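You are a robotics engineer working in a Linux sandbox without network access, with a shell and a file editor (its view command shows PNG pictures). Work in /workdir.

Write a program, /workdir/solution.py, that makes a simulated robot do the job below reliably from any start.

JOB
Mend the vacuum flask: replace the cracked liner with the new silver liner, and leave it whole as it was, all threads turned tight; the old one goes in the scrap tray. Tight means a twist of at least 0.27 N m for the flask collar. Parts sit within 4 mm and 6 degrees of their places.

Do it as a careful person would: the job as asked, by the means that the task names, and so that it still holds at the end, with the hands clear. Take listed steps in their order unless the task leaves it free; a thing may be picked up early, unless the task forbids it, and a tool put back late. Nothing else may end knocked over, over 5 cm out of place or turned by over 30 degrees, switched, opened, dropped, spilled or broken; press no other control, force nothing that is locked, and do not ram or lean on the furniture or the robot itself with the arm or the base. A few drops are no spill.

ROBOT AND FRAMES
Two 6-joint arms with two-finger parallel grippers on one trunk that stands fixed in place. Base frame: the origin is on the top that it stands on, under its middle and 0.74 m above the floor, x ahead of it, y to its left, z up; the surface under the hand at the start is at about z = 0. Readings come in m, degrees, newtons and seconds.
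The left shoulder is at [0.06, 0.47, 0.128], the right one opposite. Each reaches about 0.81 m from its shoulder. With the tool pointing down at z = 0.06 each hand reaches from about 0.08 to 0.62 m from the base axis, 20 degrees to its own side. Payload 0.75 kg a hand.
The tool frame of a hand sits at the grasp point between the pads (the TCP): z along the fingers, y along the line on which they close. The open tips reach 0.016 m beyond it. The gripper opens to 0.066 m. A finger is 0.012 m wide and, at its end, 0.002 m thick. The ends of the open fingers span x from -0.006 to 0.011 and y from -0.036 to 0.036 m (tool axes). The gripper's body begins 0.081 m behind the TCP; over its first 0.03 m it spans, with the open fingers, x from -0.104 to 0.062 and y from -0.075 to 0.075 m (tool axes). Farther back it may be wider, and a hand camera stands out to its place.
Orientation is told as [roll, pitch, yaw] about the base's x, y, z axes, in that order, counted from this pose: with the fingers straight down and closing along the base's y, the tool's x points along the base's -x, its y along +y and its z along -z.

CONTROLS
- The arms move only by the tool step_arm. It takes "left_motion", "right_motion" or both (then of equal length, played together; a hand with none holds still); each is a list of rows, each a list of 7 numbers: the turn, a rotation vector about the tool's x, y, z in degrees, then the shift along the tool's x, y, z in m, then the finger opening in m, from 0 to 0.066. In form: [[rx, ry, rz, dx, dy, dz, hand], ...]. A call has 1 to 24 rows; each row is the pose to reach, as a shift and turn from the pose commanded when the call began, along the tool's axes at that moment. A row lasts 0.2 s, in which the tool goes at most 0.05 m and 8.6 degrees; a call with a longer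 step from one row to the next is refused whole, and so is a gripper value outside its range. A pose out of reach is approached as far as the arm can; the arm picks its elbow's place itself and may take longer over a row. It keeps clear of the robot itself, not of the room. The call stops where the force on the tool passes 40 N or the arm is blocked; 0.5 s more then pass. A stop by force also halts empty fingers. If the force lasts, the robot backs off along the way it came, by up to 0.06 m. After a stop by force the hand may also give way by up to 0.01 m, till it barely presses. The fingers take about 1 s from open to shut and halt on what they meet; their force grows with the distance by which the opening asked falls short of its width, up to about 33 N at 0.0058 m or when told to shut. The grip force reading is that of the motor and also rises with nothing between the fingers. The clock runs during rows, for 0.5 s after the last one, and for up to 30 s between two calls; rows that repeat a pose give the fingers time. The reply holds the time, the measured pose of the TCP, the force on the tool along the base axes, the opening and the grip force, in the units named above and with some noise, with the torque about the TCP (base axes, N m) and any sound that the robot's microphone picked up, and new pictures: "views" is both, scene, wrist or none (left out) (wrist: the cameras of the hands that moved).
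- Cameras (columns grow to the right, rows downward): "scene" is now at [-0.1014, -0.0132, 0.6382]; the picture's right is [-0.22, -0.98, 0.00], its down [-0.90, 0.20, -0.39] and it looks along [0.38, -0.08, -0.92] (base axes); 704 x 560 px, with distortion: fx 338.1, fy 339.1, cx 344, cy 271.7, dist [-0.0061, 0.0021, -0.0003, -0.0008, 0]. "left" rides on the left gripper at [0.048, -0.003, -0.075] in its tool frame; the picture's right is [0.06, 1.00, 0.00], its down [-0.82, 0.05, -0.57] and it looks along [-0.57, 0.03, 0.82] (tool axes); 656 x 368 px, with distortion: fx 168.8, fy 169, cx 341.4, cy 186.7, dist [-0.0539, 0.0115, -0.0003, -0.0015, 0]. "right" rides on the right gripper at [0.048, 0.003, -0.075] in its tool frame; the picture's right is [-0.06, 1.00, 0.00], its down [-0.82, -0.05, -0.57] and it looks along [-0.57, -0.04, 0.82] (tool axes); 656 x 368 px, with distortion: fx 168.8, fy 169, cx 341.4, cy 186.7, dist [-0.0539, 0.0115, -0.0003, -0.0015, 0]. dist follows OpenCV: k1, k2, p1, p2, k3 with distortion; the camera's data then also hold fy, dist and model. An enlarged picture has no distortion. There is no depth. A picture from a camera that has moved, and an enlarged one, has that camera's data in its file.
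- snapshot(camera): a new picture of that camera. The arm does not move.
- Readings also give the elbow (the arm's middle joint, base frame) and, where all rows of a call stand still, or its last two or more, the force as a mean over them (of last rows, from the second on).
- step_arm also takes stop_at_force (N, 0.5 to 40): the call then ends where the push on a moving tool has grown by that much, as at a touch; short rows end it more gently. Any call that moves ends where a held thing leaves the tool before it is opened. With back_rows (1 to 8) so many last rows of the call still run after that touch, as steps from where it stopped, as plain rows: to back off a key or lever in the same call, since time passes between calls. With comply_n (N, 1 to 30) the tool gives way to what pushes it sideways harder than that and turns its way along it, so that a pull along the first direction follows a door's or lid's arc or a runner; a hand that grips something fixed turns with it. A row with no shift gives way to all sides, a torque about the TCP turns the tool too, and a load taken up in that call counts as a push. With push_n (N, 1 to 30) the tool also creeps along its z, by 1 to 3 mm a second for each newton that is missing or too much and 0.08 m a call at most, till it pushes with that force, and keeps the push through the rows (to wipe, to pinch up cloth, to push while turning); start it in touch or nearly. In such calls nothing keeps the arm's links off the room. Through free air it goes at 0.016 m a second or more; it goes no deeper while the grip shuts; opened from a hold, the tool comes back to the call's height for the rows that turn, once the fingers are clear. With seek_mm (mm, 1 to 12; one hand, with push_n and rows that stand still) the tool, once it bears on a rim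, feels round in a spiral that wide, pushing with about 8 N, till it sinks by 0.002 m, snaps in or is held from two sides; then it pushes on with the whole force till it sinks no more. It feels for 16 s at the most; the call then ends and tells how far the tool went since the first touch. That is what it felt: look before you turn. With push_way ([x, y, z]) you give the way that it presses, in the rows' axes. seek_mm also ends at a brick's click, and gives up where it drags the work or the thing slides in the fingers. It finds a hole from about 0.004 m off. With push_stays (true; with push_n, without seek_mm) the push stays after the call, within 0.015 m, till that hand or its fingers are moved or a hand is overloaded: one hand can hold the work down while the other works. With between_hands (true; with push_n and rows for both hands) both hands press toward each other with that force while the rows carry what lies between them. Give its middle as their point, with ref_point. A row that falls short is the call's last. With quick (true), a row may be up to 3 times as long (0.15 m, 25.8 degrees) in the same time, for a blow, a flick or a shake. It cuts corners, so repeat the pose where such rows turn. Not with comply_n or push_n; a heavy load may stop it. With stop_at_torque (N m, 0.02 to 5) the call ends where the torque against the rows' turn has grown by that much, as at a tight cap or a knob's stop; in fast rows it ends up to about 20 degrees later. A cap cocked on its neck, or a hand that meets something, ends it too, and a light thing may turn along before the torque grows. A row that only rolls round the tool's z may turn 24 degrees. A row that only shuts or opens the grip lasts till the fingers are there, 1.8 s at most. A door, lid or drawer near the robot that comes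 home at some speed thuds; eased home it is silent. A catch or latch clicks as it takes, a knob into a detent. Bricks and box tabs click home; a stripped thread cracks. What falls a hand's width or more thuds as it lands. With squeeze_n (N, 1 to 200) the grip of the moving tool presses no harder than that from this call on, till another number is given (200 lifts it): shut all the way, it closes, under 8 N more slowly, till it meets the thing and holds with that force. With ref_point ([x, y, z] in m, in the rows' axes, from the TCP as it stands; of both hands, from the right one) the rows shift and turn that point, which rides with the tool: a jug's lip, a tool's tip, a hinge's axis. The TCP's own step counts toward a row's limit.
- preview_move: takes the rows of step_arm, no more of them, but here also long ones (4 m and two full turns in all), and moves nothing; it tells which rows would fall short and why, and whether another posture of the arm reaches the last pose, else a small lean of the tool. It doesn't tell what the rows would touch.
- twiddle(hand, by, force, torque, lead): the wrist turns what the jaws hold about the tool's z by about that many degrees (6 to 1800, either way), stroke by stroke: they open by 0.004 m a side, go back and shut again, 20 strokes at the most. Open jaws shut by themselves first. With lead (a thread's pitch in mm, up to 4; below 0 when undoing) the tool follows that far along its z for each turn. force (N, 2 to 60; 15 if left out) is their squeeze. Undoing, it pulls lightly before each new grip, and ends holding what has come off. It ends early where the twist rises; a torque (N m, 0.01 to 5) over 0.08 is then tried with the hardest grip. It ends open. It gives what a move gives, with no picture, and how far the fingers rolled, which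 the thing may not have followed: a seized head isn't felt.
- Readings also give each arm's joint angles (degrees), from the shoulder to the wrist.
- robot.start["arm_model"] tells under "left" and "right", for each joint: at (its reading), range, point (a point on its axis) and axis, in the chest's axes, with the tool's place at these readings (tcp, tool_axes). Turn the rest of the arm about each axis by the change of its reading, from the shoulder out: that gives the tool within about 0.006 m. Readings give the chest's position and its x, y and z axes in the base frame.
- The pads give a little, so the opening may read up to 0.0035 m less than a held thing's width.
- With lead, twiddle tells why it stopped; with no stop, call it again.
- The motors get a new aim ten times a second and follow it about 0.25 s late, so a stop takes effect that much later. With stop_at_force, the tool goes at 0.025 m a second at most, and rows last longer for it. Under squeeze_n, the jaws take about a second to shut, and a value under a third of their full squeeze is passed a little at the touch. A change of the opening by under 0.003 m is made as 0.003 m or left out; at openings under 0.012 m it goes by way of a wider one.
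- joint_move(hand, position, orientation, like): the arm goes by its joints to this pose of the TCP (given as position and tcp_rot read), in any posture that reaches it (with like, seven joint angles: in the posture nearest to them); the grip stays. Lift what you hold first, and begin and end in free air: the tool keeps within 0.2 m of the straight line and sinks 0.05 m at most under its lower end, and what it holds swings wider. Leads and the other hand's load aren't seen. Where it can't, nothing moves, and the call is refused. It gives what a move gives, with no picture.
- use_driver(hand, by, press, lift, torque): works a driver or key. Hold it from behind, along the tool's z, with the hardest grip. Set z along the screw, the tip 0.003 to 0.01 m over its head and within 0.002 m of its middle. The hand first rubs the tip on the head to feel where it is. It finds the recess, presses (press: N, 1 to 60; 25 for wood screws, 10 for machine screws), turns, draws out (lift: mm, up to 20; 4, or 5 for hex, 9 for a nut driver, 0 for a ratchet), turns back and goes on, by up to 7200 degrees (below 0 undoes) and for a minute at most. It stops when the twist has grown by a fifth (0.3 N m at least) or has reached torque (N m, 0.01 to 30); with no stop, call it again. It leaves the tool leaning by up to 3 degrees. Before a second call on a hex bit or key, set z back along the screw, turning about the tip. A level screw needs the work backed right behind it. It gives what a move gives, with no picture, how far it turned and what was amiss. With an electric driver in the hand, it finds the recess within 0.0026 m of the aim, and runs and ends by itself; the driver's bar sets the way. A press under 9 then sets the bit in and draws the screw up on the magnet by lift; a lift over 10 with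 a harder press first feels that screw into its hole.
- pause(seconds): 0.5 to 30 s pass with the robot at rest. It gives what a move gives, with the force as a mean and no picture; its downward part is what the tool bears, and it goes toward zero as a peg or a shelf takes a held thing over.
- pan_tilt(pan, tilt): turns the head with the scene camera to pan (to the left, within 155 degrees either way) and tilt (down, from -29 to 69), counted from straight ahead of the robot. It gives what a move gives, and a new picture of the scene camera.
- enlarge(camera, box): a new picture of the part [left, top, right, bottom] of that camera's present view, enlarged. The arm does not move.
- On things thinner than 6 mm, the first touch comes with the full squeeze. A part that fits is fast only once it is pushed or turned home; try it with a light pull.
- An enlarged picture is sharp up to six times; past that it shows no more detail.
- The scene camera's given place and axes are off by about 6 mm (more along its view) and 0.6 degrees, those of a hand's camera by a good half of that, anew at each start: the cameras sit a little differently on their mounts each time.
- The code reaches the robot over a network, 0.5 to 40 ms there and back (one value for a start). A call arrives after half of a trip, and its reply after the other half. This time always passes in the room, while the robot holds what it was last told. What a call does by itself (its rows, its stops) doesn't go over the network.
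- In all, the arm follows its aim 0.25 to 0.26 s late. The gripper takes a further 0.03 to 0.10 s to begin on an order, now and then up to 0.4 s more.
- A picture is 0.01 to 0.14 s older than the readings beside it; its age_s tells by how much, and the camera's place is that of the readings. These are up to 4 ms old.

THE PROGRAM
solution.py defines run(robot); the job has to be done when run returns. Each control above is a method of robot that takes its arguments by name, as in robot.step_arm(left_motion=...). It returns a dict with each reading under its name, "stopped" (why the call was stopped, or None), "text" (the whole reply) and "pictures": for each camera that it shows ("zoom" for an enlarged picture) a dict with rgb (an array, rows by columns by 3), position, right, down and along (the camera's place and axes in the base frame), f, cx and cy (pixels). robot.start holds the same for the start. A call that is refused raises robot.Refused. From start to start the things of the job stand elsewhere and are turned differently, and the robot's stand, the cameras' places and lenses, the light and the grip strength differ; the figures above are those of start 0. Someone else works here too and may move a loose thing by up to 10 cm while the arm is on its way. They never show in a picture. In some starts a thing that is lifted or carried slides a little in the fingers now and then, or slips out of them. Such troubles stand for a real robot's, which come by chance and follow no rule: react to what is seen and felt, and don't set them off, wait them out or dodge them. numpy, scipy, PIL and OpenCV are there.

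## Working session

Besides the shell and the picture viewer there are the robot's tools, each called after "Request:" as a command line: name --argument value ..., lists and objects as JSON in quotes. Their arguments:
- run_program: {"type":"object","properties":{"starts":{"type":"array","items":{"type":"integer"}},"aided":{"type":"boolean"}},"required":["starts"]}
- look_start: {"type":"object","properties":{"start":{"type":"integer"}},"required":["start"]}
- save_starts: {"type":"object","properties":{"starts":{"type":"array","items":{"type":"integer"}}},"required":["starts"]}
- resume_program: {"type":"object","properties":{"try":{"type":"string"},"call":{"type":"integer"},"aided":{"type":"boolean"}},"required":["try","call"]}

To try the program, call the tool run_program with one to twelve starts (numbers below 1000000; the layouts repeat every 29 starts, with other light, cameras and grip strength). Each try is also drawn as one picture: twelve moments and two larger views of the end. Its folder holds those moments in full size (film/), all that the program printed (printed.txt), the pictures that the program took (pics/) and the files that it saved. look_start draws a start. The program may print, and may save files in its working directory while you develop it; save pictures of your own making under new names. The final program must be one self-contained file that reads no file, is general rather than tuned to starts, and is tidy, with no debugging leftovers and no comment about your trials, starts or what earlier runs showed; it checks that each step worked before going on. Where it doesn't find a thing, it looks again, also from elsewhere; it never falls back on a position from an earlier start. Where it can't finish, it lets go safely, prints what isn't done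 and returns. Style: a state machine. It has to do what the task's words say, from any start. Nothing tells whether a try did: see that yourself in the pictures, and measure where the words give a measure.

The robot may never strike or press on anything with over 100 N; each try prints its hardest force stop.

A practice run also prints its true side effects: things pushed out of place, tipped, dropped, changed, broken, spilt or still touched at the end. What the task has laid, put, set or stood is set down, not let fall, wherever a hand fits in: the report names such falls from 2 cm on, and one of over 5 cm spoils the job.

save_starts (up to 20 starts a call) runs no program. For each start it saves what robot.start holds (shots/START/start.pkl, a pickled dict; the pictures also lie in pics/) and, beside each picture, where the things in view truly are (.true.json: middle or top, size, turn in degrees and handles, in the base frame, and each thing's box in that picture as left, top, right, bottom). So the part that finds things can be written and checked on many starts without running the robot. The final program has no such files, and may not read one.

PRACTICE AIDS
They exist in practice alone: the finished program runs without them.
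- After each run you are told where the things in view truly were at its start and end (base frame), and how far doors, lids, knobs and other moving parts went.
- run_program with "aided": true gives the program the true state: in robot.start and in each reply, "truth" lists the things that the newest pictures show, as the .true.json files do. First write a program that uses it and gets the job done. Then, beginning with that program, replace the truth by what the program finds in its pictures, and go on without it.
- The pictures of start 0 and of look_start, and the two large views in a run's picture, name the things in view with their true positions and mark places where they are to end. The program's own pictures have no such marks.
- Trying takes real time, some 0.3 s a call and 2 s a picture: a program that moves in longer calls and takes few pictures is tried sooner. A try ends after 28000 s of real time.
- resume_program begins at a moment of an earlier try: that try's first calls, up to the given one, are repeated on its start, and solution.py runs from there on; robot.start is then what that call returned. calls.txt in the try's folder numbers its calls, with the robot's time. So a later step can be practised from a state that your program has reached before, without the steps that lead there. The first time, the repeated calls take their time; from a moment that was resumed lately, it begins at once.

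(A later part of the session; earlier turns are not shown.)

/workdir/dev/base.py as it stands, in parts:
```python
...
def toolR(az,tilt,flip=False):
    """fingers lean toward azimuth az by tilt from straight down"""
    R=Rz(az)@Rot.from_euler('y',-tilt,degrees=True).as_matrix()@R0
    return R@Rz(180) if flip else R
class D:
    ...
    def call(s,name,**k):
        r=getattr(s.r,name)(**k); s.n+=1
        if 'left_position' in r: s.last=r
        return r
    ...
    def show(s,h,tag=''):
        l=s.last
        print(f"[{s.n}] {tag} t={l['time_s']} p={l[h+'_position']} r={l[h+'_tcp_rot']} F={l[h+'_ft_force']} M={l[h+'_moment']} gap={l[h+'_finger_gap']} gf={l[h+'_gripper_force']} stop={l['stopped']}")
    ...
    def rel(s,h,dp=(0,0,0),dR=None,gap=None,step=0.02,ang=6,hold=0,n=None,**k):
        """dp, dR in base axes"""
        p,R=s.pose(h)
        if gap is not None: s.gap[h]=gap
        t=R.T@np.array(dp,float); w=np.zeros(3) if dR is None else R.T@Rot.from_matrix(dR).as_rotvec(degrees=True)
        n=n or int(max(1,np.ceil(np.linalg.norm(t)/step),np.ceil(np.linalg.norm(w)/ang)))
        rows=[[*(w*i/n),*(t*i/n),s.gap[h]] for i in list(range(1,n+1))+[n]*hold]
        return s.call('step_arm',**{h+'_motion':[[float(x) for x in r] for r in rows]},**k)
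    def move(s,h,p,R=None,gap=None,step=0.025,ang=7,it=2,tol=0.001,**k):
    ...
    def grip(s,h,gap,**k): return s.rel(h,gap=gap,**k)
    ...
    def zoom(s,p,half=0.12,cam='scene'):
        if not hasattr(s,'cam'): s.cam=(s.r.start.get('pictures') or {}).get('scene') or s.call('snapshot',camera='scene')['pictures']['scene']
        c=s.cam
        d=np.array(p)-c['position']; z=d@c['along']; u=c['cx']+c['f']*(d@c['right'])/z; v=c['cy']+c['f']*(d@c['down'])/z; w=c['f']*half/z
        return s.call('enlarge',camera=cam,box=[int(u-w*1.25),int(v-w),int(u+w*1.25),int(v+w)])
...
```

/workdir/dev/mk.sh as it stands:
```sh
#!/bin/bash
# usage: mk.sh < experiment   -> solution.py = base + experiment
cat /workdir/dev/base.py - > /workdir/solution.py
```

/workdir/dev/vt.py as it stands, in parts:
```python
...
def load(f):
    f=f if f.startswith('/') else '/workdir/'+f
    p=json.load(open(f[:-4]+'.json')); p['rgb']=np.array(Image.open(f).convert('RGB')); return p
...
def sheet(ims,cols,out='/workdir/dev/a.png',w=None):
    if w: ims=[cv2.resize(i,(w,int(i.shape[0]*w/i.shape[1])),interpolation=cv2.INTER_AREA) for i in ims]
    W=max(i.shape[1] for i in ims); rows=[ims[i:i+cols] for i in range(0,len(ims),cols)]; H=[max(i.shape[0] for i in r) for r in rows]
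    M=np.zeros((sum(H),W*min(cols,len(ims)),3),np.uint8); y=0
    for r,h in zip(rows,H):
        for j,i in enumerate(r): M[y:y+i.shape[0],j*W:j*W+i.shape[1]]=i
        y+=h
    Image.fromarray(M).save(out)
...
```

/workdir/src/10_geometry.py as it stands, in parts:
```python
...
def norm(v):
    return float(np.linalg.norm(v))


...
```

```bash
cd /workdir; cat dev/t3.py; tail -22 runs/018_start0/solution.py; python3 - <<'EOF'
exec(open('/workdir/dev/vt.py').read())
ims=[]
for s in (0,9,12):
    c=pickle.load(open(f'runs/018_start{s}/cal.pkl','rb'))
    print(type(c), c.keys() if isinstance(c,dict) else len(c))
    for t in c['tips']:
        print(t if not isinstance(t,(tuple,list)) else [x if not isinstance(x,dict) else list(x) for x in t][:5]) if s==0 else 0
EOF
```

```text
exec(open('/workdir/dev/vt.py').read())
np.set_printoptions(precision=1)
W=CASING+COLLAR.raised(.123)+CUP.raised(.17); ims=[]; tips=[]
for s in (0,9,12):
    C=pickle.load(open(f'/workdir/runs/018_start{s}/cal.pkl','rb')); c=at_height(C['T']['flask cup']['centre'],0); print(s)
    for k,L in enumerate(C['log']):
        v=View(L['pic']); r=fit_shape(v,W,Pose(c,UP),reach=0.02,lean=4)
        print(L['cmd'],'top err',(r.pose.at(.217)-c-UP*.217)*1000,'ax',np.degrees(r.pose.axis[:2]),f'sup {r.support:.2f} sc {r.scatter*1000:.2f}', 'rot',L['rot'][:2]) if s!=9 or k>9 else 0
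        if k in(0,3): ims.append(draw(v,[(W,r.pose)],sc=1,gain=1.3))
    for t in C['tips']: tips.append(np.clip(t['pic']['rgb']*1.8,0,255).astype(np.uint8))
sheet([ims[0],ims[3],ims[4],tips[0],tips[2],tips[5]],3,w=600)
        d=np.array(p)-c['position']; z=d@c['along']; u=c['cx']+c['f']*(d@c['right'])/z; v=c['cy']+c['f']*(d@c['down'])/z; w=c['f']*half/z
        return s.call('enlarge',camera=cam,box=[int(u-w*1.25),int(v-w),int(u+w*1.25),int(v+w)])
import pickle
def run(robot):
    d=D(robot)
    T={t['name']:t for t in robot.start['truth']}
    c=np.array(T['flask cup']['centre']); c[2]=0
    h='right' if c[1]<0 else 'left'; s=-1 if h=='right' else 1
    o='left' if h=='right' else 'right'
    d.move(o,[0.3,-s*0.45,0.32],it=1)
    d.rel(h,[0,0,0.03]); log=[]
    d.move(h,c+[0,0,0.3],it=1)
    for k,(dx,dy,z,yaw) in enumerate([(0,0,.26,0),(0,0,.29,0),(0,0,.26,0),(0.035,0,.26,0),(0,0,.26,0),(-0.02,0,.26,0),(0,0,.26,0),(0,0.03,.26,0),(0,0,.26,0),(0,-0.03,.26,0),(0,0,.26,0),
            (0,0,.26,-s*60),(0,0,.26,-s*120),(0,0,.26,-s*180),(0,0,.26,-s*120),(0,0,.26,-s*60),(0,0,.26,0),(0,0,.26,s*60),(0,0,.26,0)]):
        d.move(h,c+[dx,dy,z],toolR(yaw,0),it=2)
        r=d.call('enlarge',camera=h,box=[221,55,461,190])
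        log.append(dict(pic=r['pictures']['zoom'],p=d.last[h+'_position'],rot=d.last[h+'_tcp_rot'],q=d.last[h+'_joint angles'],F=d.last[h+'_ft_force'],cmd=(dx,dy,z,yaw)))
    tips=[]
    d.move(h,[0.1,s*0.22,0.26],toolR(0,-20),it=1)
    for g in (0.066,0.03):
        d.grip(h,g); r=d.call('enlarge',camera=h,box=[271,120,411,199]); tips.append(dict(pic=r['pictures']['zoom'],p=d.last[h+'_position'],rot=d.last[h+'_tcp_rot'],gap=d.last[h+'_finger_gap']))
    pickle.dump(dict(log=log,tips=tips,T=T,h=h),open('cal.pkl','wb'))
<class 'dict'> dict_keys(['log', 'tips', 'T', 'h'])
{'pic': {'position': array([ 0.0843, -0.2122,  0.343 ]), 'right': array([ 0.0573,  0.9978, -0.0334]), 'down': array([ 0.9649, -0.0468,  0.2585]), 'along': array([ 0.2563, -0.0469, -0.9654]), 'f': 777.6, 'cx': 329.1, 'cy': 314.0, 'age_s': 0.118, 'rgb': array([[[32, 40, 28],
        [33, 46, 34],
        [34, 47, 32],
        ...,
        [79, 86, 69],
        [77, 85, 72],
        [74, 87, 72]],

       [[38, 46, 38],
        [39, 49, 39],
        [41, 51, 39],
        ...,
        [81, 86, 71],
        [76, 83, 70],
        [79, 85, 73]],

       [[44, 51, 41],
        [45, 53, 41],
        [43, 51, 40],
        ...,
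        [79, 88, 72],
        [76, 85, 70],
        [74, 81, 68]],

       ...,

       [[35, 38, 35],
        [38, 41, 37],
        [36, 36, 33],
        ...,
        [24, 25, 19],
        [21, 24, 19],
        [15, 16, 10]],

       [[38, 39, 37],
        [38, 39, 37],
        [38, 37, 37],
        ...,
        [20, 21, 18],
        [19, 21, 19],
        [18, 18, 13]],

       [[40, 40, 37],
        [39, 39, 37],
        [36, 34, 33],
        ...,
        [22, 22, 20],
        [21, 22, 18],
        [26, 25, 21]]], shape=(373, 656, 3), dtype=uint8)}, 'p': [0.1036, -0.216, 0.2555], 'rot': [-0.8, 20.2, -0.4], 'gap': 0.066}
{'pic': {'position': array([ 0.0836, -0.214 ,  0.3432]), 'right': array([ 0.0582,  0.9978, -0.032 ]), 'down': array([ 0.9647, -0.0479,  0.2589]), 'along': array([ 0.2568, -0.0459, -0.9654]), 'f': 777.6, 'cx': 329.1, 'cy': 314.0, 'age_s': 0.098, 'rgb': array([[[36, 40, 35],
        [41, 46, 39],
        [35, 42, 33],
        ...,
        [78, 84, 72],
        [70, 76, 63],
        [73, 83, 65]],

       [[34, 40, 30],
        [36, 44, 34],
        [36, 44, 33],
        ...,
        [75, 81, 68],
        [76, 82, 70],
        [76, 84, 69]],

       [[35, 43, 34],
        [36, 44, 34],
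        [35, 42, 32],
        ...,
        [72, 80, 68],
        [76, 84, 70],
        [75, 83, 69]],

       ...,

       [[26, 25, 21],
        [25, 26, 23],
        [26, 25, 23],
        ...,
        [25, 28, 19],
        [24, 26, 19],
        [27, 28, 22]],

       [[28, 26, 23],
        [28, 27, 25],
        [30, 29, 26],
        ...,
        [26, 31, 22],
        [29, 32, 25],
        [31, 31, 28]],

       [[21, 21, 17],
        [27, 28, 24],
        [30, 30, 28],
        ...,
        [31, 35, 25],
        [33, 33, 26],
        [35, 37, 29]]], shape=(373, 656, 3), dtype=uint8)}, 'p': [0.1031, -0.2172, 0.2558], 'rot': [-0.7, 20.2, -0.4], 'gap': 0.03}
<class 'dict'> dict_keys(['log', 'tips', 'T', 'h'])
<class 'dict'> dict_keys(['log', 'tips', 'T', 'h'])
```

```bash
cd /workdir; python3 - <<'EOF'
exec(open('/workdir/dev/vt.py').read())
ims=[]
for s in (0,9,12):
    c=pickle.load(open(f'runs/018_start{s}/cal.pkl','rb'))
    for t in c['tips']: ims.append(np.clip(t['pic']['rgb']*2.0,0,255).astype(np.uint8))
sheet([ims[i] for i in (0,2,4,1,3,5)],3,w=640)
# camera in tool frame across starts
for i in (0,1,2,3,12):
    s=pickle.load(open(f'shots/{i}/start.pkl','rb'))
    for h in ('left','right'):
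        R=Rotation.from_euler('xyz',s[h+'_tcp_rot'],degrees=True).as_matrix()@FINGERS_DOWN; p=s['pictures'][h]
        print(i,h,(p['position']-np.array(s[h+'_position']))@R*1000,p['right']@R,p['along']@R,p['f'],p['cx'],p['cy'],p['rgb'].shape)
EOF
```

```text
0 left [ 49.2828  -3.0693 -75.4881] [0.062  0.9981 0.0008] [-0.5741  0.035   0.818 ] 168.8 341.4 186.7 (368, 656, 3)
0 right [ 47.7928   2.4505 -75.7552] [-0.059   0.9983  0.0005] [-0.5738 -0.0344  0.8183] 168.8 341.4 186.7 (368, 656, 3)
1 left [ 48.1698  -3.9164 -75.2323] [0.0595 0.9982 0.0007] [-0.5735  0.0335  0.8185] 168.8 341.4 186.7 (368, 656, 3)
1 right [ 48.1579   2.7438 -75.2094] [-0.06    0.9983  0.0015] [-0.5745 -0.0357  0.8178] 168.8 341.4 186.7 (368, 656, 3)
2 left [ 47.8962  -1.8725 -75.5652] [0.0613 0.9981 0.0009] [-0.5745  0.0347  0.8178] 168.8 341.4 186.7 (368, 656, 3)
2 right [ 48.1571   3.1836 -75.1324] [-0.0575  0.9984  0.0019] [-0.5744 -0.0346  0.8178] 168.8 341.4 186.7 (368, 656, 3)
3 left [ 48.3521  -4.0146 -75.274 ] [0.0595 0.9982 0.0001] [-0.5746  0.0342  0.8178] 168.8 341.4 186.7 (368, 656, 3)
3 right [ 47.5636   2.5683 -75.439 ] [-0.059   0.9982  0.0011] [-0.5744 -0.0348  0.8179] 168.8 341.4 186.7 (368, 656, 3)
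12 left [ 46.5302  -2.3386 -75.8003] [0.0585 0.9982 0.0001] [-0.5721  0.0334  0.8194] 168.8 341.4 186.7 (368, 656, 3)
12 right [ 48.0185   3.3643 -75.2133] [-0.0606  0.9982  0.0007] [-0.5732 -0.0355  0.8186] 168.8 341.4 186.7 (368, 656, 3)
```

View /workdir/dev/a.png

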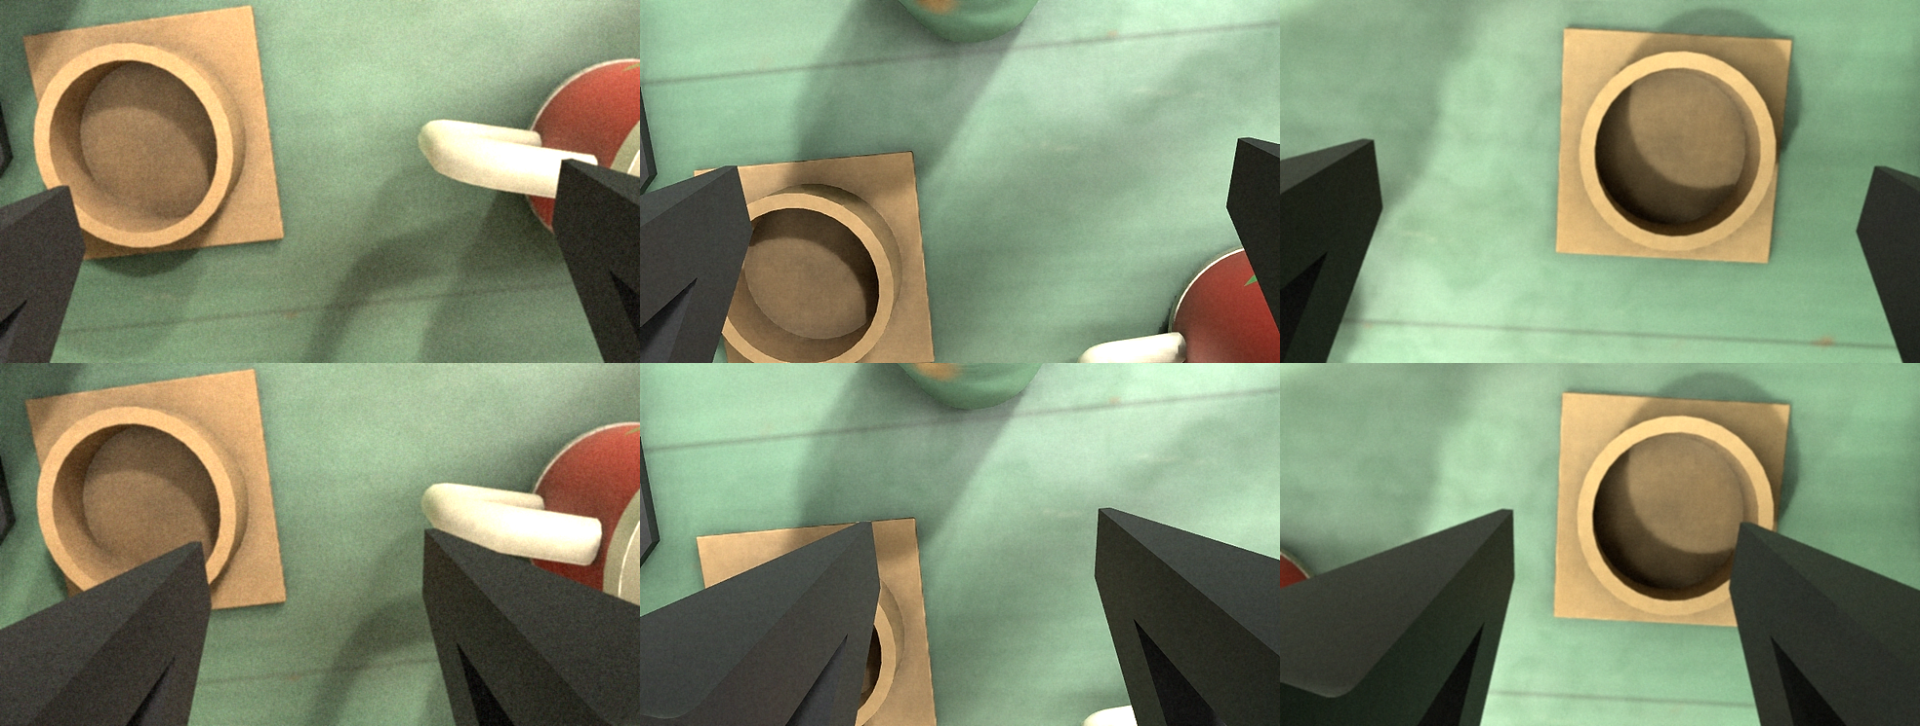

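```bash
cd /workdir; dev/mk.sh <<'EOF'
import pickle
def run(robot):
    d=D(robot)
    T={t['name']:t for t in robot.start['truth']}
    t=T['new silver liner']; c=np.array(t['centre']); lying=c[2]<.05; print(t)
    h='right' if T['scrap']['top'][1]>0 else 'left'; s=-1 if h=='right' else 1
    log={'T':T,'h':h}
    def keep(k,r): log[k]=dict(pic=list(r['pictures'].values())[0],p=d.last[h+'_position'],rot=d.last[h+'_tcp_rot'],gap=d.last[h+'_finger_gap'],truth=r.get('truth'))
    d.rel(h,[0,0,.03]); d.move(h,[.33,s*.5,.33],toolR(0,0),it=1)
    keep('scene',d.zoom(c,.13))
    sh=np.array([.06,s*.47,0]); az=np.degrees(np.arctan2(*(c-sh)[1::-1]))
    p=c.copy(); p[2]=.3
    if np.linalg.norm((p-sh)[:2])<.2: az=-s*90
    d.move(h,[.25,s*.3,.33],toolR(az,0),it=1)
    d.move(h,p,it=1); p[2]=.16 if lying else .25
    d.move(h,p); d.show(h); keep('full',d.call('snapshot',camera=h)); keep('above',d.call('enlarge',camera=h,box=[221,40,461,175] if not lying else [181,10,501,190]))
    if not lying:
        p[2]=.21; d.move(h,p); keep('near',d.call('enlarge',camera=h,box=[221,55,461,190]))
        p[2]=.172; d.move(h,p,it=1); d.grip(h,0); d.show(h); d.rel(h,[0,0,.14]); d.show(h)
        keep('held',d.call('enlarge',camera=h,box=[211,60,471,206])); keep('heldscene',d.zoom(c+[0,0,.14],.13))
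        d.rel(h,[0,0,-.135]); d.grip(h,.066); d.rel(h,[0,0,.08])
    pickle.dump(log,open('log.pkl','wb'))
EOF
```

```text
(no output)
```

Request:
run_program --starts '[1,2,8,12,16,17]' --aided true

```text
start 1: the program ran to its end; ended at 20 s after 20 calls; force stops 0; side effects: none; picture: runs/027_start1/film.png
truly, at the start (base frame, m): flask casing middle [0.212, -0.095, 0.068], turned -6.0 degrees; new silver liner middle [0.192, -0.197, 0.088], turned 172.0 degrees; flask collar middle [0.187, -0.092, 0.157], turned -6.0 degrees; flask cup middle [0.187, -0.092, 0.194], turned -6.0 degrees; scrap top [0.098, 0.218, 0.004], turned -84.0 degrees; leaflet middle [0.463, -0.01, 0.133], turned -76.0 degrees; liner holder middle [0.202, -0.3, 0.02], turned -90.0 degrees
truly, at the end (base frame, m): flask casing middle [0.212, -0.095, 0.068], turned -6.0 degrees; new silver liner middle [0.193, -0.196, 0.088], turned 171.0 degrees; flask collar middle [0.187, -0.092, 0.157], turned -6.0 degrees; flask cup middle [0.187, -0.092, 0.194], turned -6.0 degrees; scrap top [0.098, 0.218, 0.004], turned -84.0 degrees; liner holder middle [0.202, -0.3, 0.02], turned -90.0 degrees; leaflet middle [0.463, -0.01, 0.133], turned -76.0 degrees
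{'name': 'new silver liner', 'centre': [0.192, -0.197, 0.088], 'size': [0.064, 0.064, 0.176], 'yaw': 172.0, 'tilt': 0, 'foot_top_z': [0.0, 0.176]}
[7]  t=9.8 p=[0.1931, -0.1945, 0.245] r=[-0.6, 1.1, 64.1] F=[3.0, 6.0, 2.5] M=[-0.11, 0.0, -0.03] gap=0.066 gf=0.0 stop=None
[14]  t=13.7 p=[0.1921, -0.1992, 0.1749] r=[-0.6, 0.1, 63.8] F=[-1.4, -1.8, 0.6] M=[0.07, -0.15, 0.0] gap=0.0359 gf=27.7 stop=None
[15]  t=15.7 p=[0.1915, -0.1988, 0.3131] r=[-0.5, 0.5, 63.7] F=[-1.4, -6.0, -6.2] M=[0.16, -0.12, -0.01] gap=0.0359 gf=27.5 stop=None

start 2: the program ran to its end; ended at 10 s after 9 calls; force stops 0; side effects: none; picture: runs/027_start2/film.png
truly, at the start (base frame, m): flask casing middle [0.253, 0.017, 0.068], turned -43.0 degrees; new silver liner middle [0.065, -0.222, 0.032], turned 178.0 degrees; flask collar middle [0.234, 0.034, 0.157], turned -43.0 degrees; flask cup middle [0.234, 0.034, 0.194], turned -43.0 degrees; scrap top [0.056, 0.189, 0.004], turned -82.0 degrees; leaflet middle [0.47, 0.081, 0.133], turned -96.0 degrees; scrap tray middle [0.056, 0.189, 0.02], turned -82.0 degrees; liner holder middle [0.202, -0.25, 0.02], turned -90.0 degrees
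truly, at the end (base frame, m): flask casing middle [0.253, 0.017, 0.068], turned -43.0 degrees; new silver liner middle [0.065, -0.222, 0.032], turned 178.0 degrees; flask collar middle [0.234, 0.034, 0.157], turned -43.0 degrees; flask cup middle [0.234, 0.034, 0.194], turned -43.0 degrees; scrap top [0.056, 0.189, 0.004], turned -82.0 degrees; liner holder middle [0.202, -0.25, 0.02], turned -90.0 degrees; leaflet middle [0.47, 0.081, 0.133], turned -96.0 degrees; scrap tray middle [0.056, 0.189, 0.02], turned -82.0 degrees
{'name': 'new silver liner', 'centre': [0.065, -0.222, 0.032], 'size': [0.064, 0.064, 0.176], 'yaw': 178.0, 'tilt': 90, 'foot_top_z': [-0.008, 0.072]}
[7]  t=9.9 p=[0.0637, -0.2214, 0.1578] r=[-0.1, 0.5, 89.1] F=[-1.4, 1.8, 3.1] M=[-0.2, -0.03, 0.0] gap=0.0659 gf=0.1 stop=None

start 8: the program ran to its end; ended at 20 s after 19 calls; force stops 0; side effects: none; picture: runs/027_start8/film.png
truly, at the start (base frame, m): flask casing middle [0.221, -0.061, 0.068], turned -58.0 degrees; new silver liner middle [0.335, -0.252, 0.088], turned 162.0 degrees; flask collar middle [0.208, -0.04, 0.157], turned -58.0 degrees; flask cup middle [0.208, -0.04, 0.194], turned -58.0 degrees; scrap top [0.08, 0.207, 0.004], turned -96.0 degrees; leaflet middle [0.442, 0.06, 0.133], turned -93.0 degrees; liner holder middle [0.202, -0.25, 0.02], turned -90.0 degrees; scrap tray middle [0.08, 0.207, 0.02], turned -96.0 degrees
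truly, at the end (base frame, m): flask casing middle [0.221, -0.061, 0.068], turned -58.0 degrees; new silver liner middle [0.333, -0.253, 0.088], turned 162.0 degrees; flask collar middle [0.208, -0.04, 0.157], turned -58.0 degrees; flask cup middle [0.208, -0.04, 0.194], turned -58.0 degrees; scrap top [0.08, 0.207, 0.004], turned -96.0 degrees; liner holder middle [0.202, -0.25, 0.02], turned -90.0 degrees; leaflet middle [0.442, 0.06, 0.133], turned -93.0 degrees; scrap tray middle [0.08, 0.207, 0.02], turned -96.0 degrees
{'name': 'new silver liner', 'centre': [0.335, -0.252, 0.088], 'size': [0.064, 0.064, 0.176], 'yaw': 162.0, 'tilt': 0, 'foot_top_z': [0.0, 0.176]}
[7]  t=10.2 p=[0.3357, -0.2516, 0.2494] r=[-0.6, 0.4, 38.2] F=[6.6, 5.3, 5.0] M=[-0.15, 0.16, -0.04] gap=0.066 gf=0.1 stop=None
[13]  t=13.2 p=[0.3346, -0.2523, 0.1779] r=[-0.5, -0.8, 38.3] F=[1.6, 1.0, 3.4] M=[-0.1, -0.02, 0.0] gap=0.0357 gf=28.9 stop=None
[14]  t=15.1 p=[0.3325, -0.254, 0.3136] r=[-0.5, -0.6, 38.2] F=[-6.3, -5.0, -7.5] M=[0.04, -0.13, -0.03] gap=0.0353 gf=28.8 stop=None

start 12: the program ran to its end; ended at 23 s after 19 calls; force stops 0; side effects: none; picture: runs/027_start12/film.png
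truly, at the start (base frame, m): flask casing middle [0.185, 0.059, 0.068], turned 7.0 degrees; new silver liner middle [-0.011, 0.17, 0.088], turned -74.0 degrees; flask collar middle [0.16, 0.056, 0.157], turned 7.0 degrees; flask cup middle [0.16, 0.056, 0.194], turned 7.0 degrees; scrap top [0.156, -0.151, 0.004], turned 83.0 degrees; scrap tray middle [0.156, -0.151, 0.02], turned 83.0 degrees; liner holder middle [0.098, 0.25, 0.02], turned 90.0 degrees
truly, at the end (base frame, m): flask casing middle [0.185, 0.059, 0.068], turned 7.0 degrees; new silver liner middle [-0.012, 0.169, 0.088], turned -75.0 degrees; flask collar middle [0.16, 0.056, 0.157], turned 7.0 degrees; flask cup middle [0.16, 0.056, 0.194], turned 7.0 degrees; scrap top [0.156, -0.151, 0.004], turned 83.0 degrees; liner holder middle [0.098, 0.25, 0.02], turned 90.0 degrees; leaflet middle [-0.183, -0.059, 0.133], turned 93.0 degrees; scrap tray middle [0.156, -0.151, 0.02], turned 83.0 degrees
{'name': 'new silver liner', 'centre': [-0.011, 0.17, 0.088], 'size': [0.064, 0.064, 0.176], 'yaw': -74.0, 'tilt': 0, 'foot_top_z': [0.0, 0.176]}
[7]  t=12.6 p=[-0.012, 0.1689, 0.248] r=[1.3, 1.6, -103.4] F=[0.5, -2.9, 4.0] M=[0.22, -0.14, -0.04] gap=0.0659 gf=0.0 stop=None
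[13]  t=15.6 p=[-0.0114, 0.1706, 0.1732] r=[1.2, 1.1, -103.6] F=[-0.9, -0.5, 7.3] M=[-0.01, 0.13, 0.02] gap=0.0356 gf=33.2 stop=None
[14]  t=17.7 p=[-0.011, 0.1701, 0.3071] r=[1.2, 1.8, -103.3] F=[2.4, 5.8, -7.2] M=[-0.22, 0.08, 0.03] gap=0.0356 gf=32.5 stop=None

start 16: the program ran to its end; ended at 9 s after 9 calls; force stops 0; side effects: none; picture: runs/027_start16/film.png
truly, at the start (base frame, m): flask casing middle [0.091, -0.125, 0.068], turned -102.0 degrees; new silver liner middle [0.286, -0.438, 0.032], turned 34.0 degrees; flask collar middle [0.096, -0.1, 0.157], turned -102.0 degrees; flask cup middle [0.096, -0.1, 0.194], turned -102.0 degrees; scrap top [0.214, 0.206, 0.004], turned -76.0 degrees; liner holder middle [0.189, -0.281, 0.02], turned -64.0 degrees; scrap tray middle [0.214, 0.206, 0.02], turned -76.0 degrees
truly, at the end (base frame, m): flask casing middle [0.091, -0.125, 0.068], turned -102.0 degrees; new silver liner middle [0.286, -0.438, 0.032], turned 34.0 degrees; flask collar middle [0.096, -0.1, 0.157], turned -102.0 degrees; flask cup middle [0.096, -0.1, 0.194], turned -102.0 degrees; scrap top [0.214, 0.206, 0.004], turned -76.0 degrees; liner holder middle [0.189, -0.281, 0.02], turned -64.0 degrees; scrap tray middle [0.214, 0.206, 0.02], turned -76.0 degrees; leaflet middle [0.443, -0.023, 0.133], turned -86.0 degrees
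{'name': 'new silver liner', 'centre': [0.286, -0.438, 0.032], 'size': [0.064, 0.064, 0.176], 'yaw': 34.0, 'tilt': 90, 'foot_top_z': [-0.006, 0.07]}
[7]  t=8.7 p=[0.286, -0.4375, 0.1602] r=[-0.2, 0.0, 8.0] F=[0.2, 0.1, 4.2] M=[-0.08, 0.25, -0.01] gap=0.0661 gf=0.0 stop=None

start 17: the program ran to its end; ended at 22 s after 20 calls; force stops 0; side effects: none; picture: runs/027_start17/film.png
truly, at the start (base frame, m): flask casing middle [0.14, -0.051, 0.068], turned -65.0 degrees; new silver liner middle [0.254, -0.174, 0.088], turned -88.0 degrees; flask collar middle [0.129, -0.028, 0.157], turned -65.0 degrees; flask cup middle [0.129, -0.028, 0.194], turned -65.0 degrees; scrap top [0.145, 0.212, 0.004], turned -94.0 degrees; leaflet middle [0.428, -0.068, 0.133], turned -93.0 degrees; scrap tray middle [0.145, 0.212, 0.02], turned -94.0 degrees; liner holder middle [0.152, -0.3, 0.02], turned -90.0 degrees
truly, at the end (base frame, m): flask casing middle [0.14, -0.051, 0.068], turned -65.0 degrees; new silver liner middle [0.261, -0.179, 0.088], turned -86.0 degrees; flask collar middle [0.129, -0.028, 0.157], turned -65.0 degrees; flask cup middle [0.129, -0.028, 0.194], turned -65.0 degrees; scrap top [0.145, 0.212, 0.004], turned -94.0 degrees; leaflet middle [0.428, -0.068, 0.133], turned -93.0 degrees; liner holder middle [0.152, -0.3, 0.02], turned -90.0 degrees; scrap tray middle [0.145, 0.212, 0.02], turned -94.0 degrees
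{'name': 'new silver liner', 'centre': [0.254, -0.174, 0.088], 'size': [0.064, 0.064, 0.176], 'yaw': -88.0, 'tilt': 0, 'foot_top_z': [0.0, 0.176]}
[7]  t=11.0 p=[0.2557, -0.1722, 0.2459] r=[-0.4, 1.5, 56.8] F=[4.7, 7.7, 5.2] M=[-0.21, 0.16, 0.01] gap=0.066 gf=0.1 stop=None
[14]  t=15.4 p=[0.2548, -0.1761, 0.1777] r=[-0.4, 0.4, 56.8] F=[1.2, 1.1, -0.4] M=[0.11, -0.09, 0.0] gap=0.0353 gf=32.6 stop=None
[15]  t=17.5 p=[0.2544, -0.1777, 0.3163] r=[-0.3, 0.5, 56.6] F=[-5.2, -7.5, -7.8] M=[0.17, -0.1, -0.01] gap=0.0353 gf=32.5 stop=None
```

```bash
cd /workdir; python3 - <<'EOF'
exec(open('/workdir/dev/vt.py').read())
L={s:pickle.load(open(f'runs/027_start{s}/log.pkl','rb')) for s in (1,2,8,12,16,17)}
g=lambda s,k:np.clip(L[s][k]['pic']['rgb']*1.4,0,255).astype(np.uint8)
sheet([g(s,k) for k in ('scene','above','near','held','heldscene') for s in (1,8,12,17)],4,w=480)
sheet([g(s,k) for s in (2,16) for k in ('scene','above','full')],3,w=600,out='/workdir/dev/b.png')
EOF
```

```text
(no output)
```

View /workdir/dev/a.png

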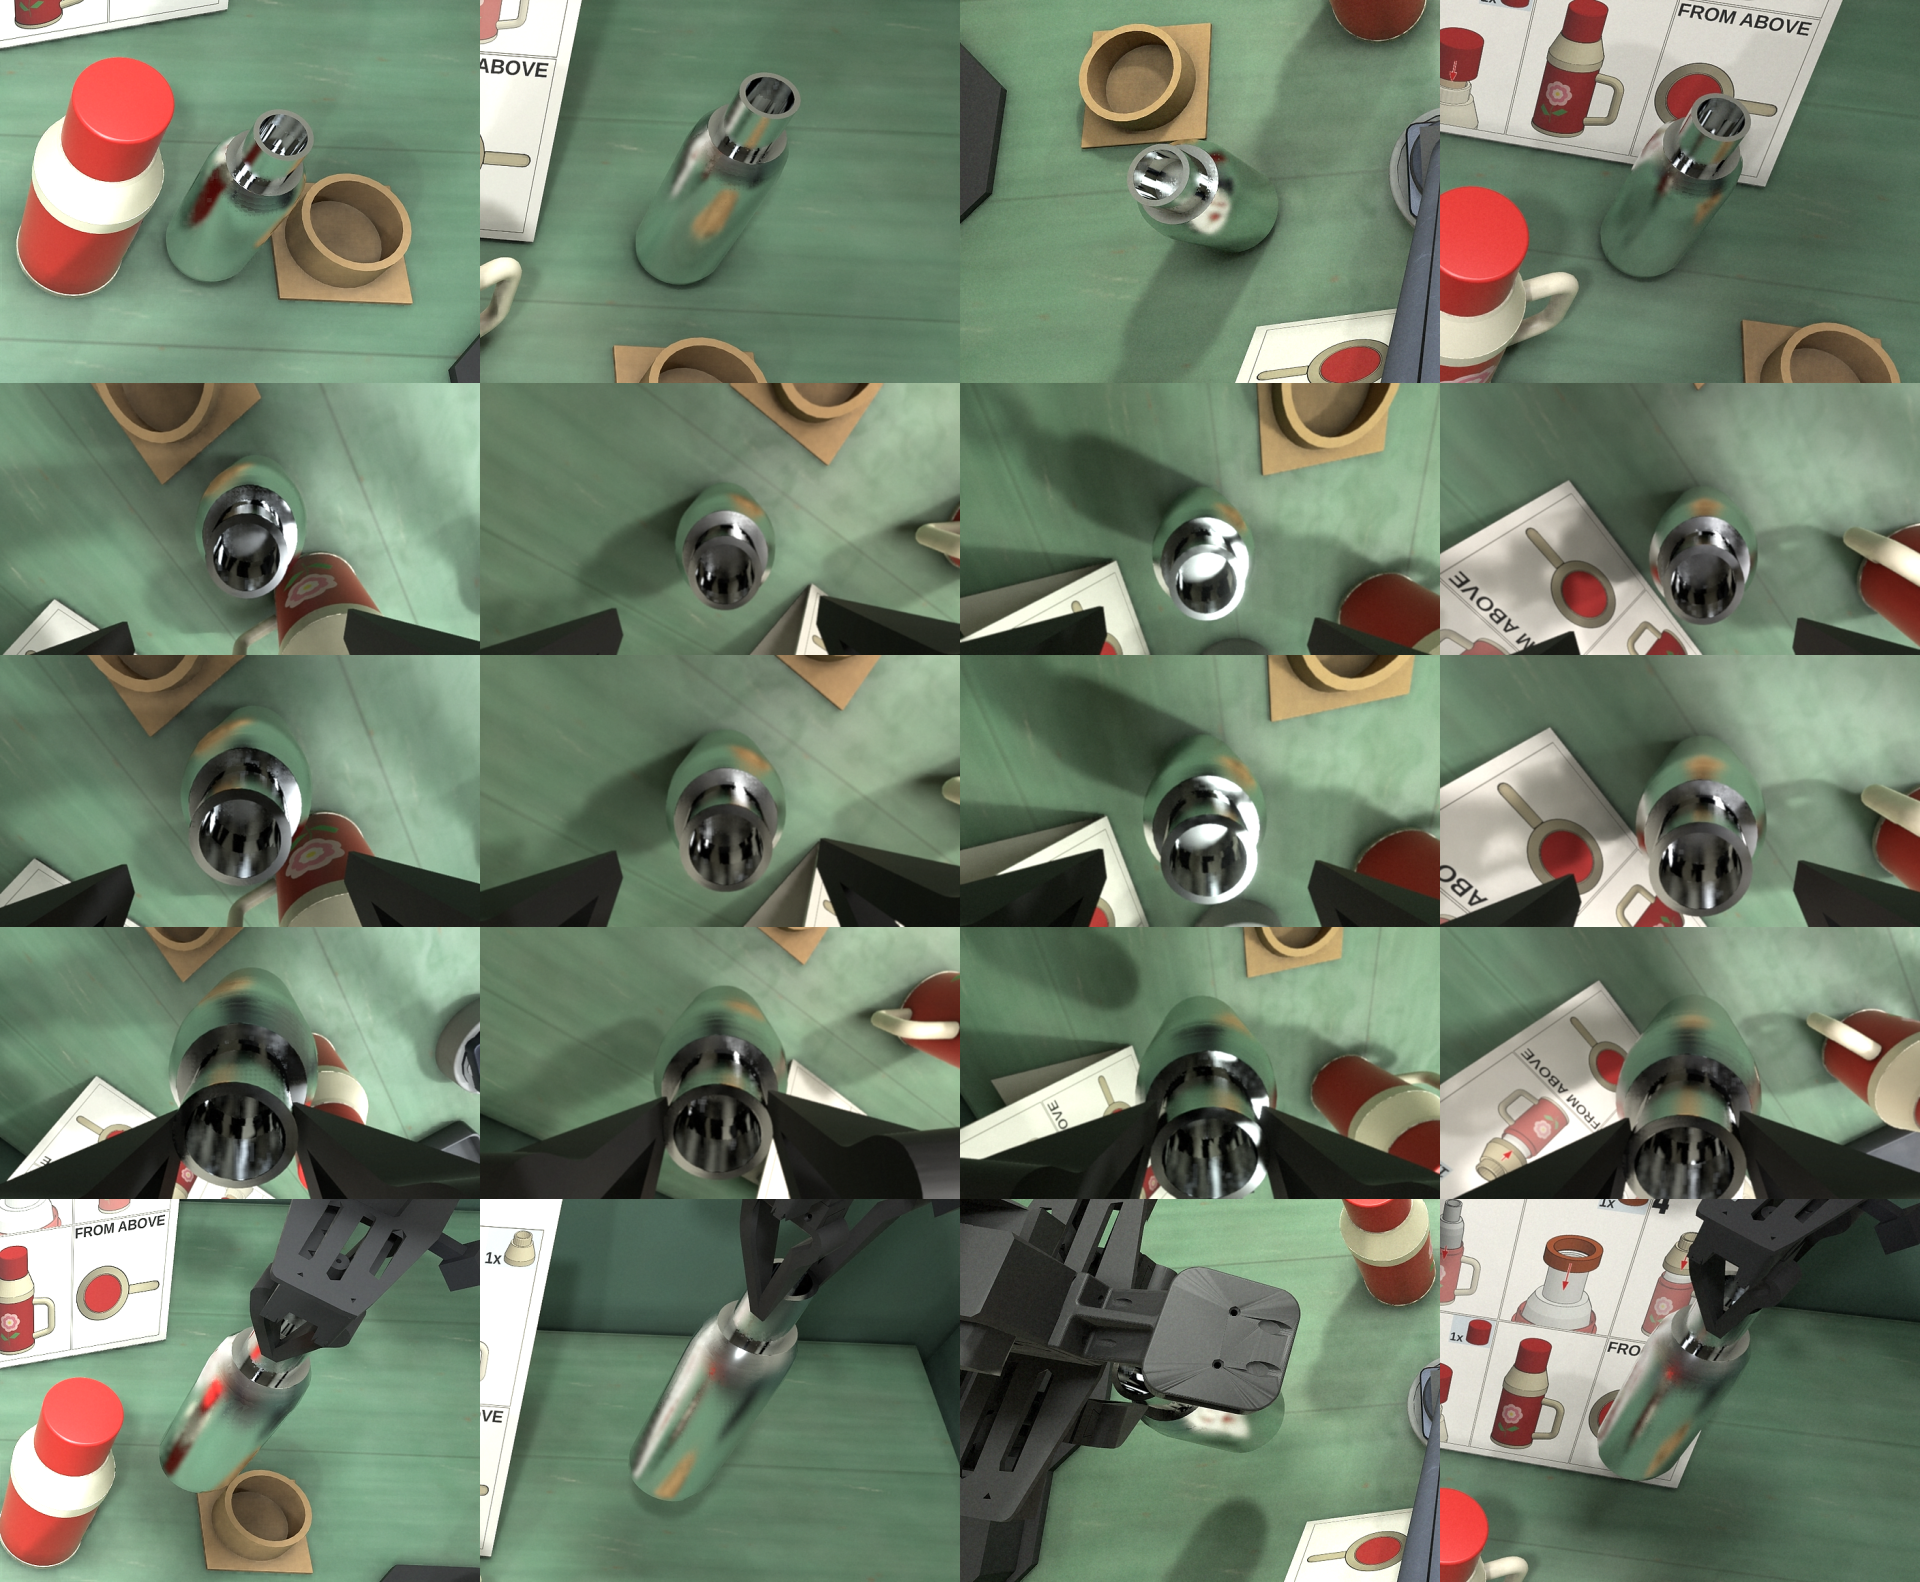

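View /workdir/dev/b.png

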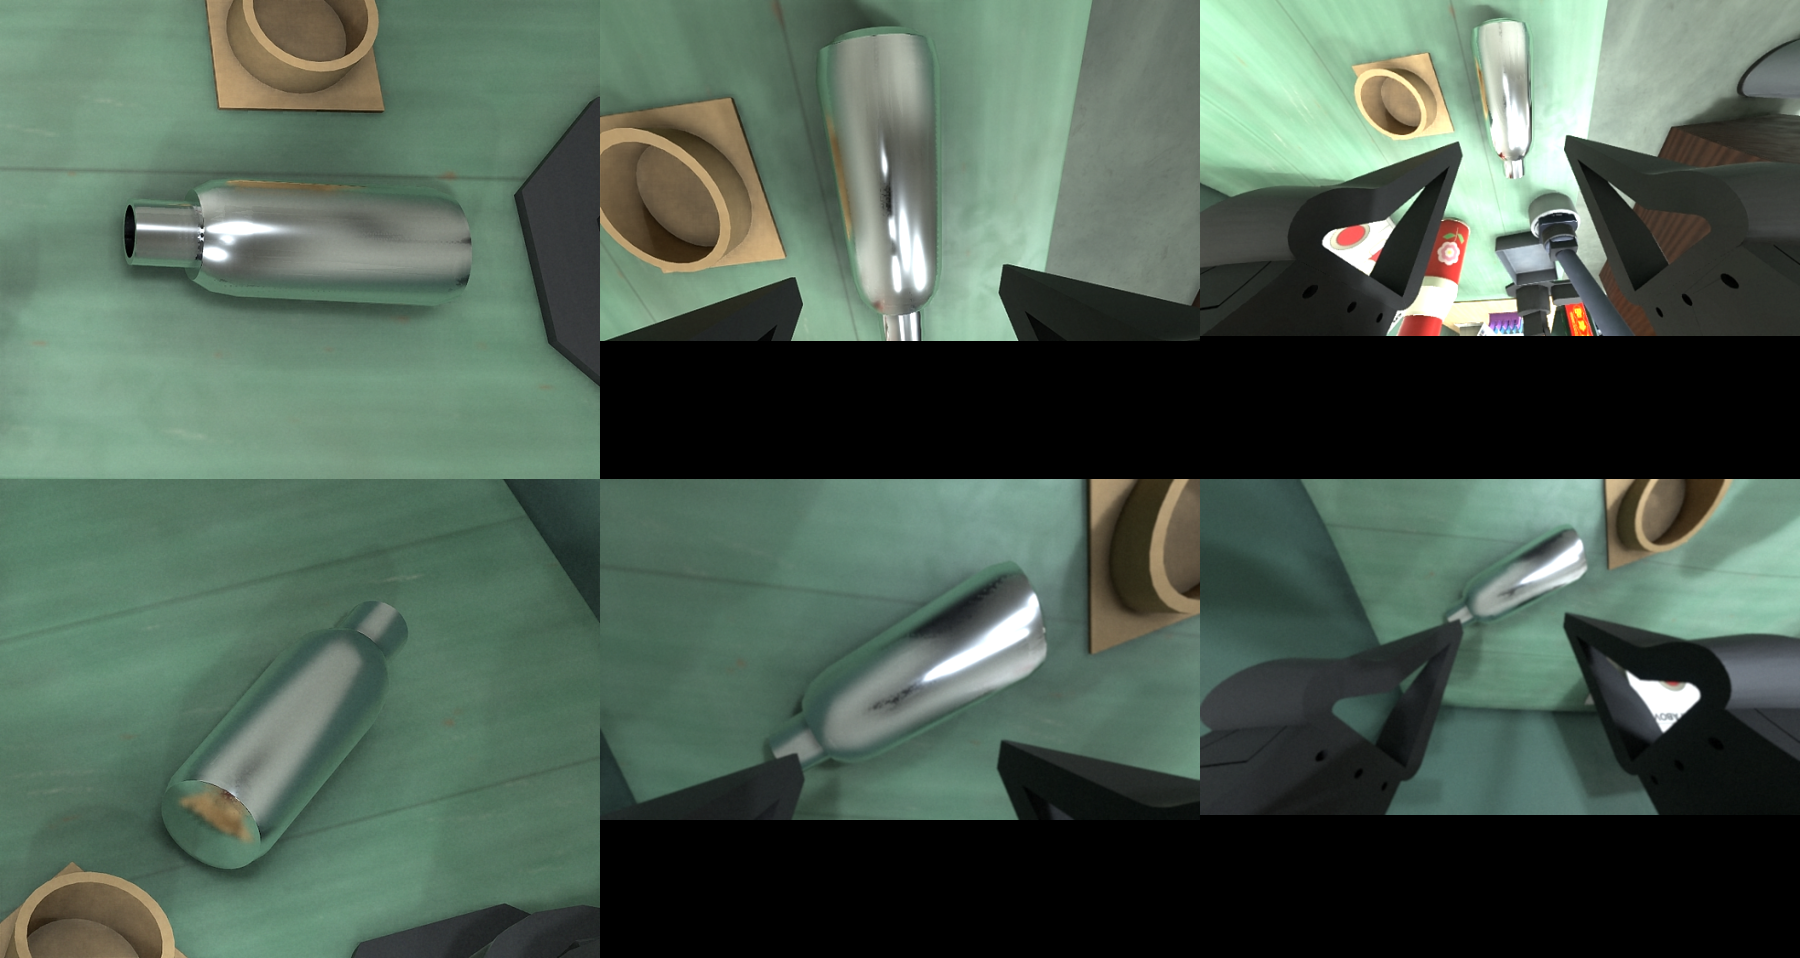

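```bash
cd /workdir
cat > solution.py <<'EOF'
import numpy as np, pickle
from scipy.spatial.transform import Rotation as Rot
def run(robot):
    log=[]
    def go(t,n=1,w=(0,0,0)):
        rows=[[*(np.array(w,float)*i/n),*(np.array(t,float)*i/n),.066] for i in range(1,n+1)]
        r=robot.step_arm(left_motion=rows,right_motion=rows)
        log.append(dict(t=t,w=w,time=r['time_s'],**{k:r[k] for k in r if k.startswith(('left_','right_'))}))
    def pause(s):
        r=robot.pause(seconds=s); log.append(dict(t=(0,0,0),w=(0,0,0),time=r['time_s'],**{k:r[k] for k in r if k.startswith(('left_','right_'))}))
    pause(.5)
    for ax in (1,0,2):
        e=np.eye(3)[ax]
        go(-e*.02,4); go(e*.02,4); pause(2); pause(5)
        for i in range(3): go(e*.001)
        for i in range(8): go(-e*.0015)
        for i in range(3): go(e*.003)
    pickle.dump(log,open('log.pkl','wb'))
EOF
```

```text
(no output)
```

Request:
run_program --starts '[0,9]'

```text
start 0: the program ran to its end; ended at 64 s after 55 calls; force stops 0; side effects: none; picture: runs/028_start0/film.png
truly, at the start (base frame, m): flask casing middle [0.126, -0.126, 0.068], turned -105.0 degrees; new silver liner middle [0.0, -0.33, 0.088], turned 3.0 degrees; flask collar middle [0.133, -0.102, 0.157], turned -105.0 degrees; flask cup middle [0.133, -0.102, 0.194], turned -105.0 degrees; scrap top [0.128, 0.231, 0.004], turned -60.0 degrees; leaflet middle [0.348, -0.162, 0.133], turned -99.0 degrees; liner holder middle [0.102, -0.3, 0.02], turned -90.0 degrees
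truly, at the end (base frame, m): flask casing middle [0.126, -0.126, 0.068], turned -105.0 degrees; new silver liner middle [0.0, -0.33, 0.088], turned 3.0 degrees; flask collar middle [0.133, -0.102, 0.157], turned -105.0 degrees; flask cup middle [0.133, -0.102, 0.194], turned -105.0 degrees; scrap top [0.128, 0.231, 0.004], turned -60.0 degrees; leaflet middle [0.348, -0.162, 0.133], turned -99.0 degrees; liner holder middle [0.102, -0.3, 0.02], turned -90.0 degrees

start 9: the program ran to its end; ended at 64 s after 55 calls; force stops 0; side effects: none; picture: runs/028_start9/film.png
truly, at the start (base frame, m): flask casing middle [0.196, -0.123, 0.068], turned -92.0 degrees; new silver liner middle [0.027, -0.218, 0.088], turned 73.0 degrees; flask collar middle [0.197, -0.098, 0.157], turned -92.0 degrees; flask cup middle [0.197, -0.098, 0.194], turned -92.0 degrees; scrap top [0.033, 0.193, 0.004], turned -92.0 degrees; liner holder middle [0.152, -0.3, 0.02], turned -90.0 degrees; leaflet middle [0.402, -0.03, 0.133], turned -79.0 degrees
truly, at the end (base frame, m): flask casing middle [0.196, -0.123, 0.068], turned -92.0 degrees; new silver liner middle [0.027, -0.218, 0.088], turned 73.0 degrees; flask collar middle [0.197, -0.098, 0.157], turned -92.0 degrees; flask cup middle [0.197, -0.098, 0.194], turned -92.0 degrees; scrap top [0.033, 0.193, 0.004], turned -92.0 degrees; liner holder middle [0.152, -0.3, 0.02], turned -90.0 degrees; leaflet middle [0.402, -0.03, 0.133], turned -79.0 degrees
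```

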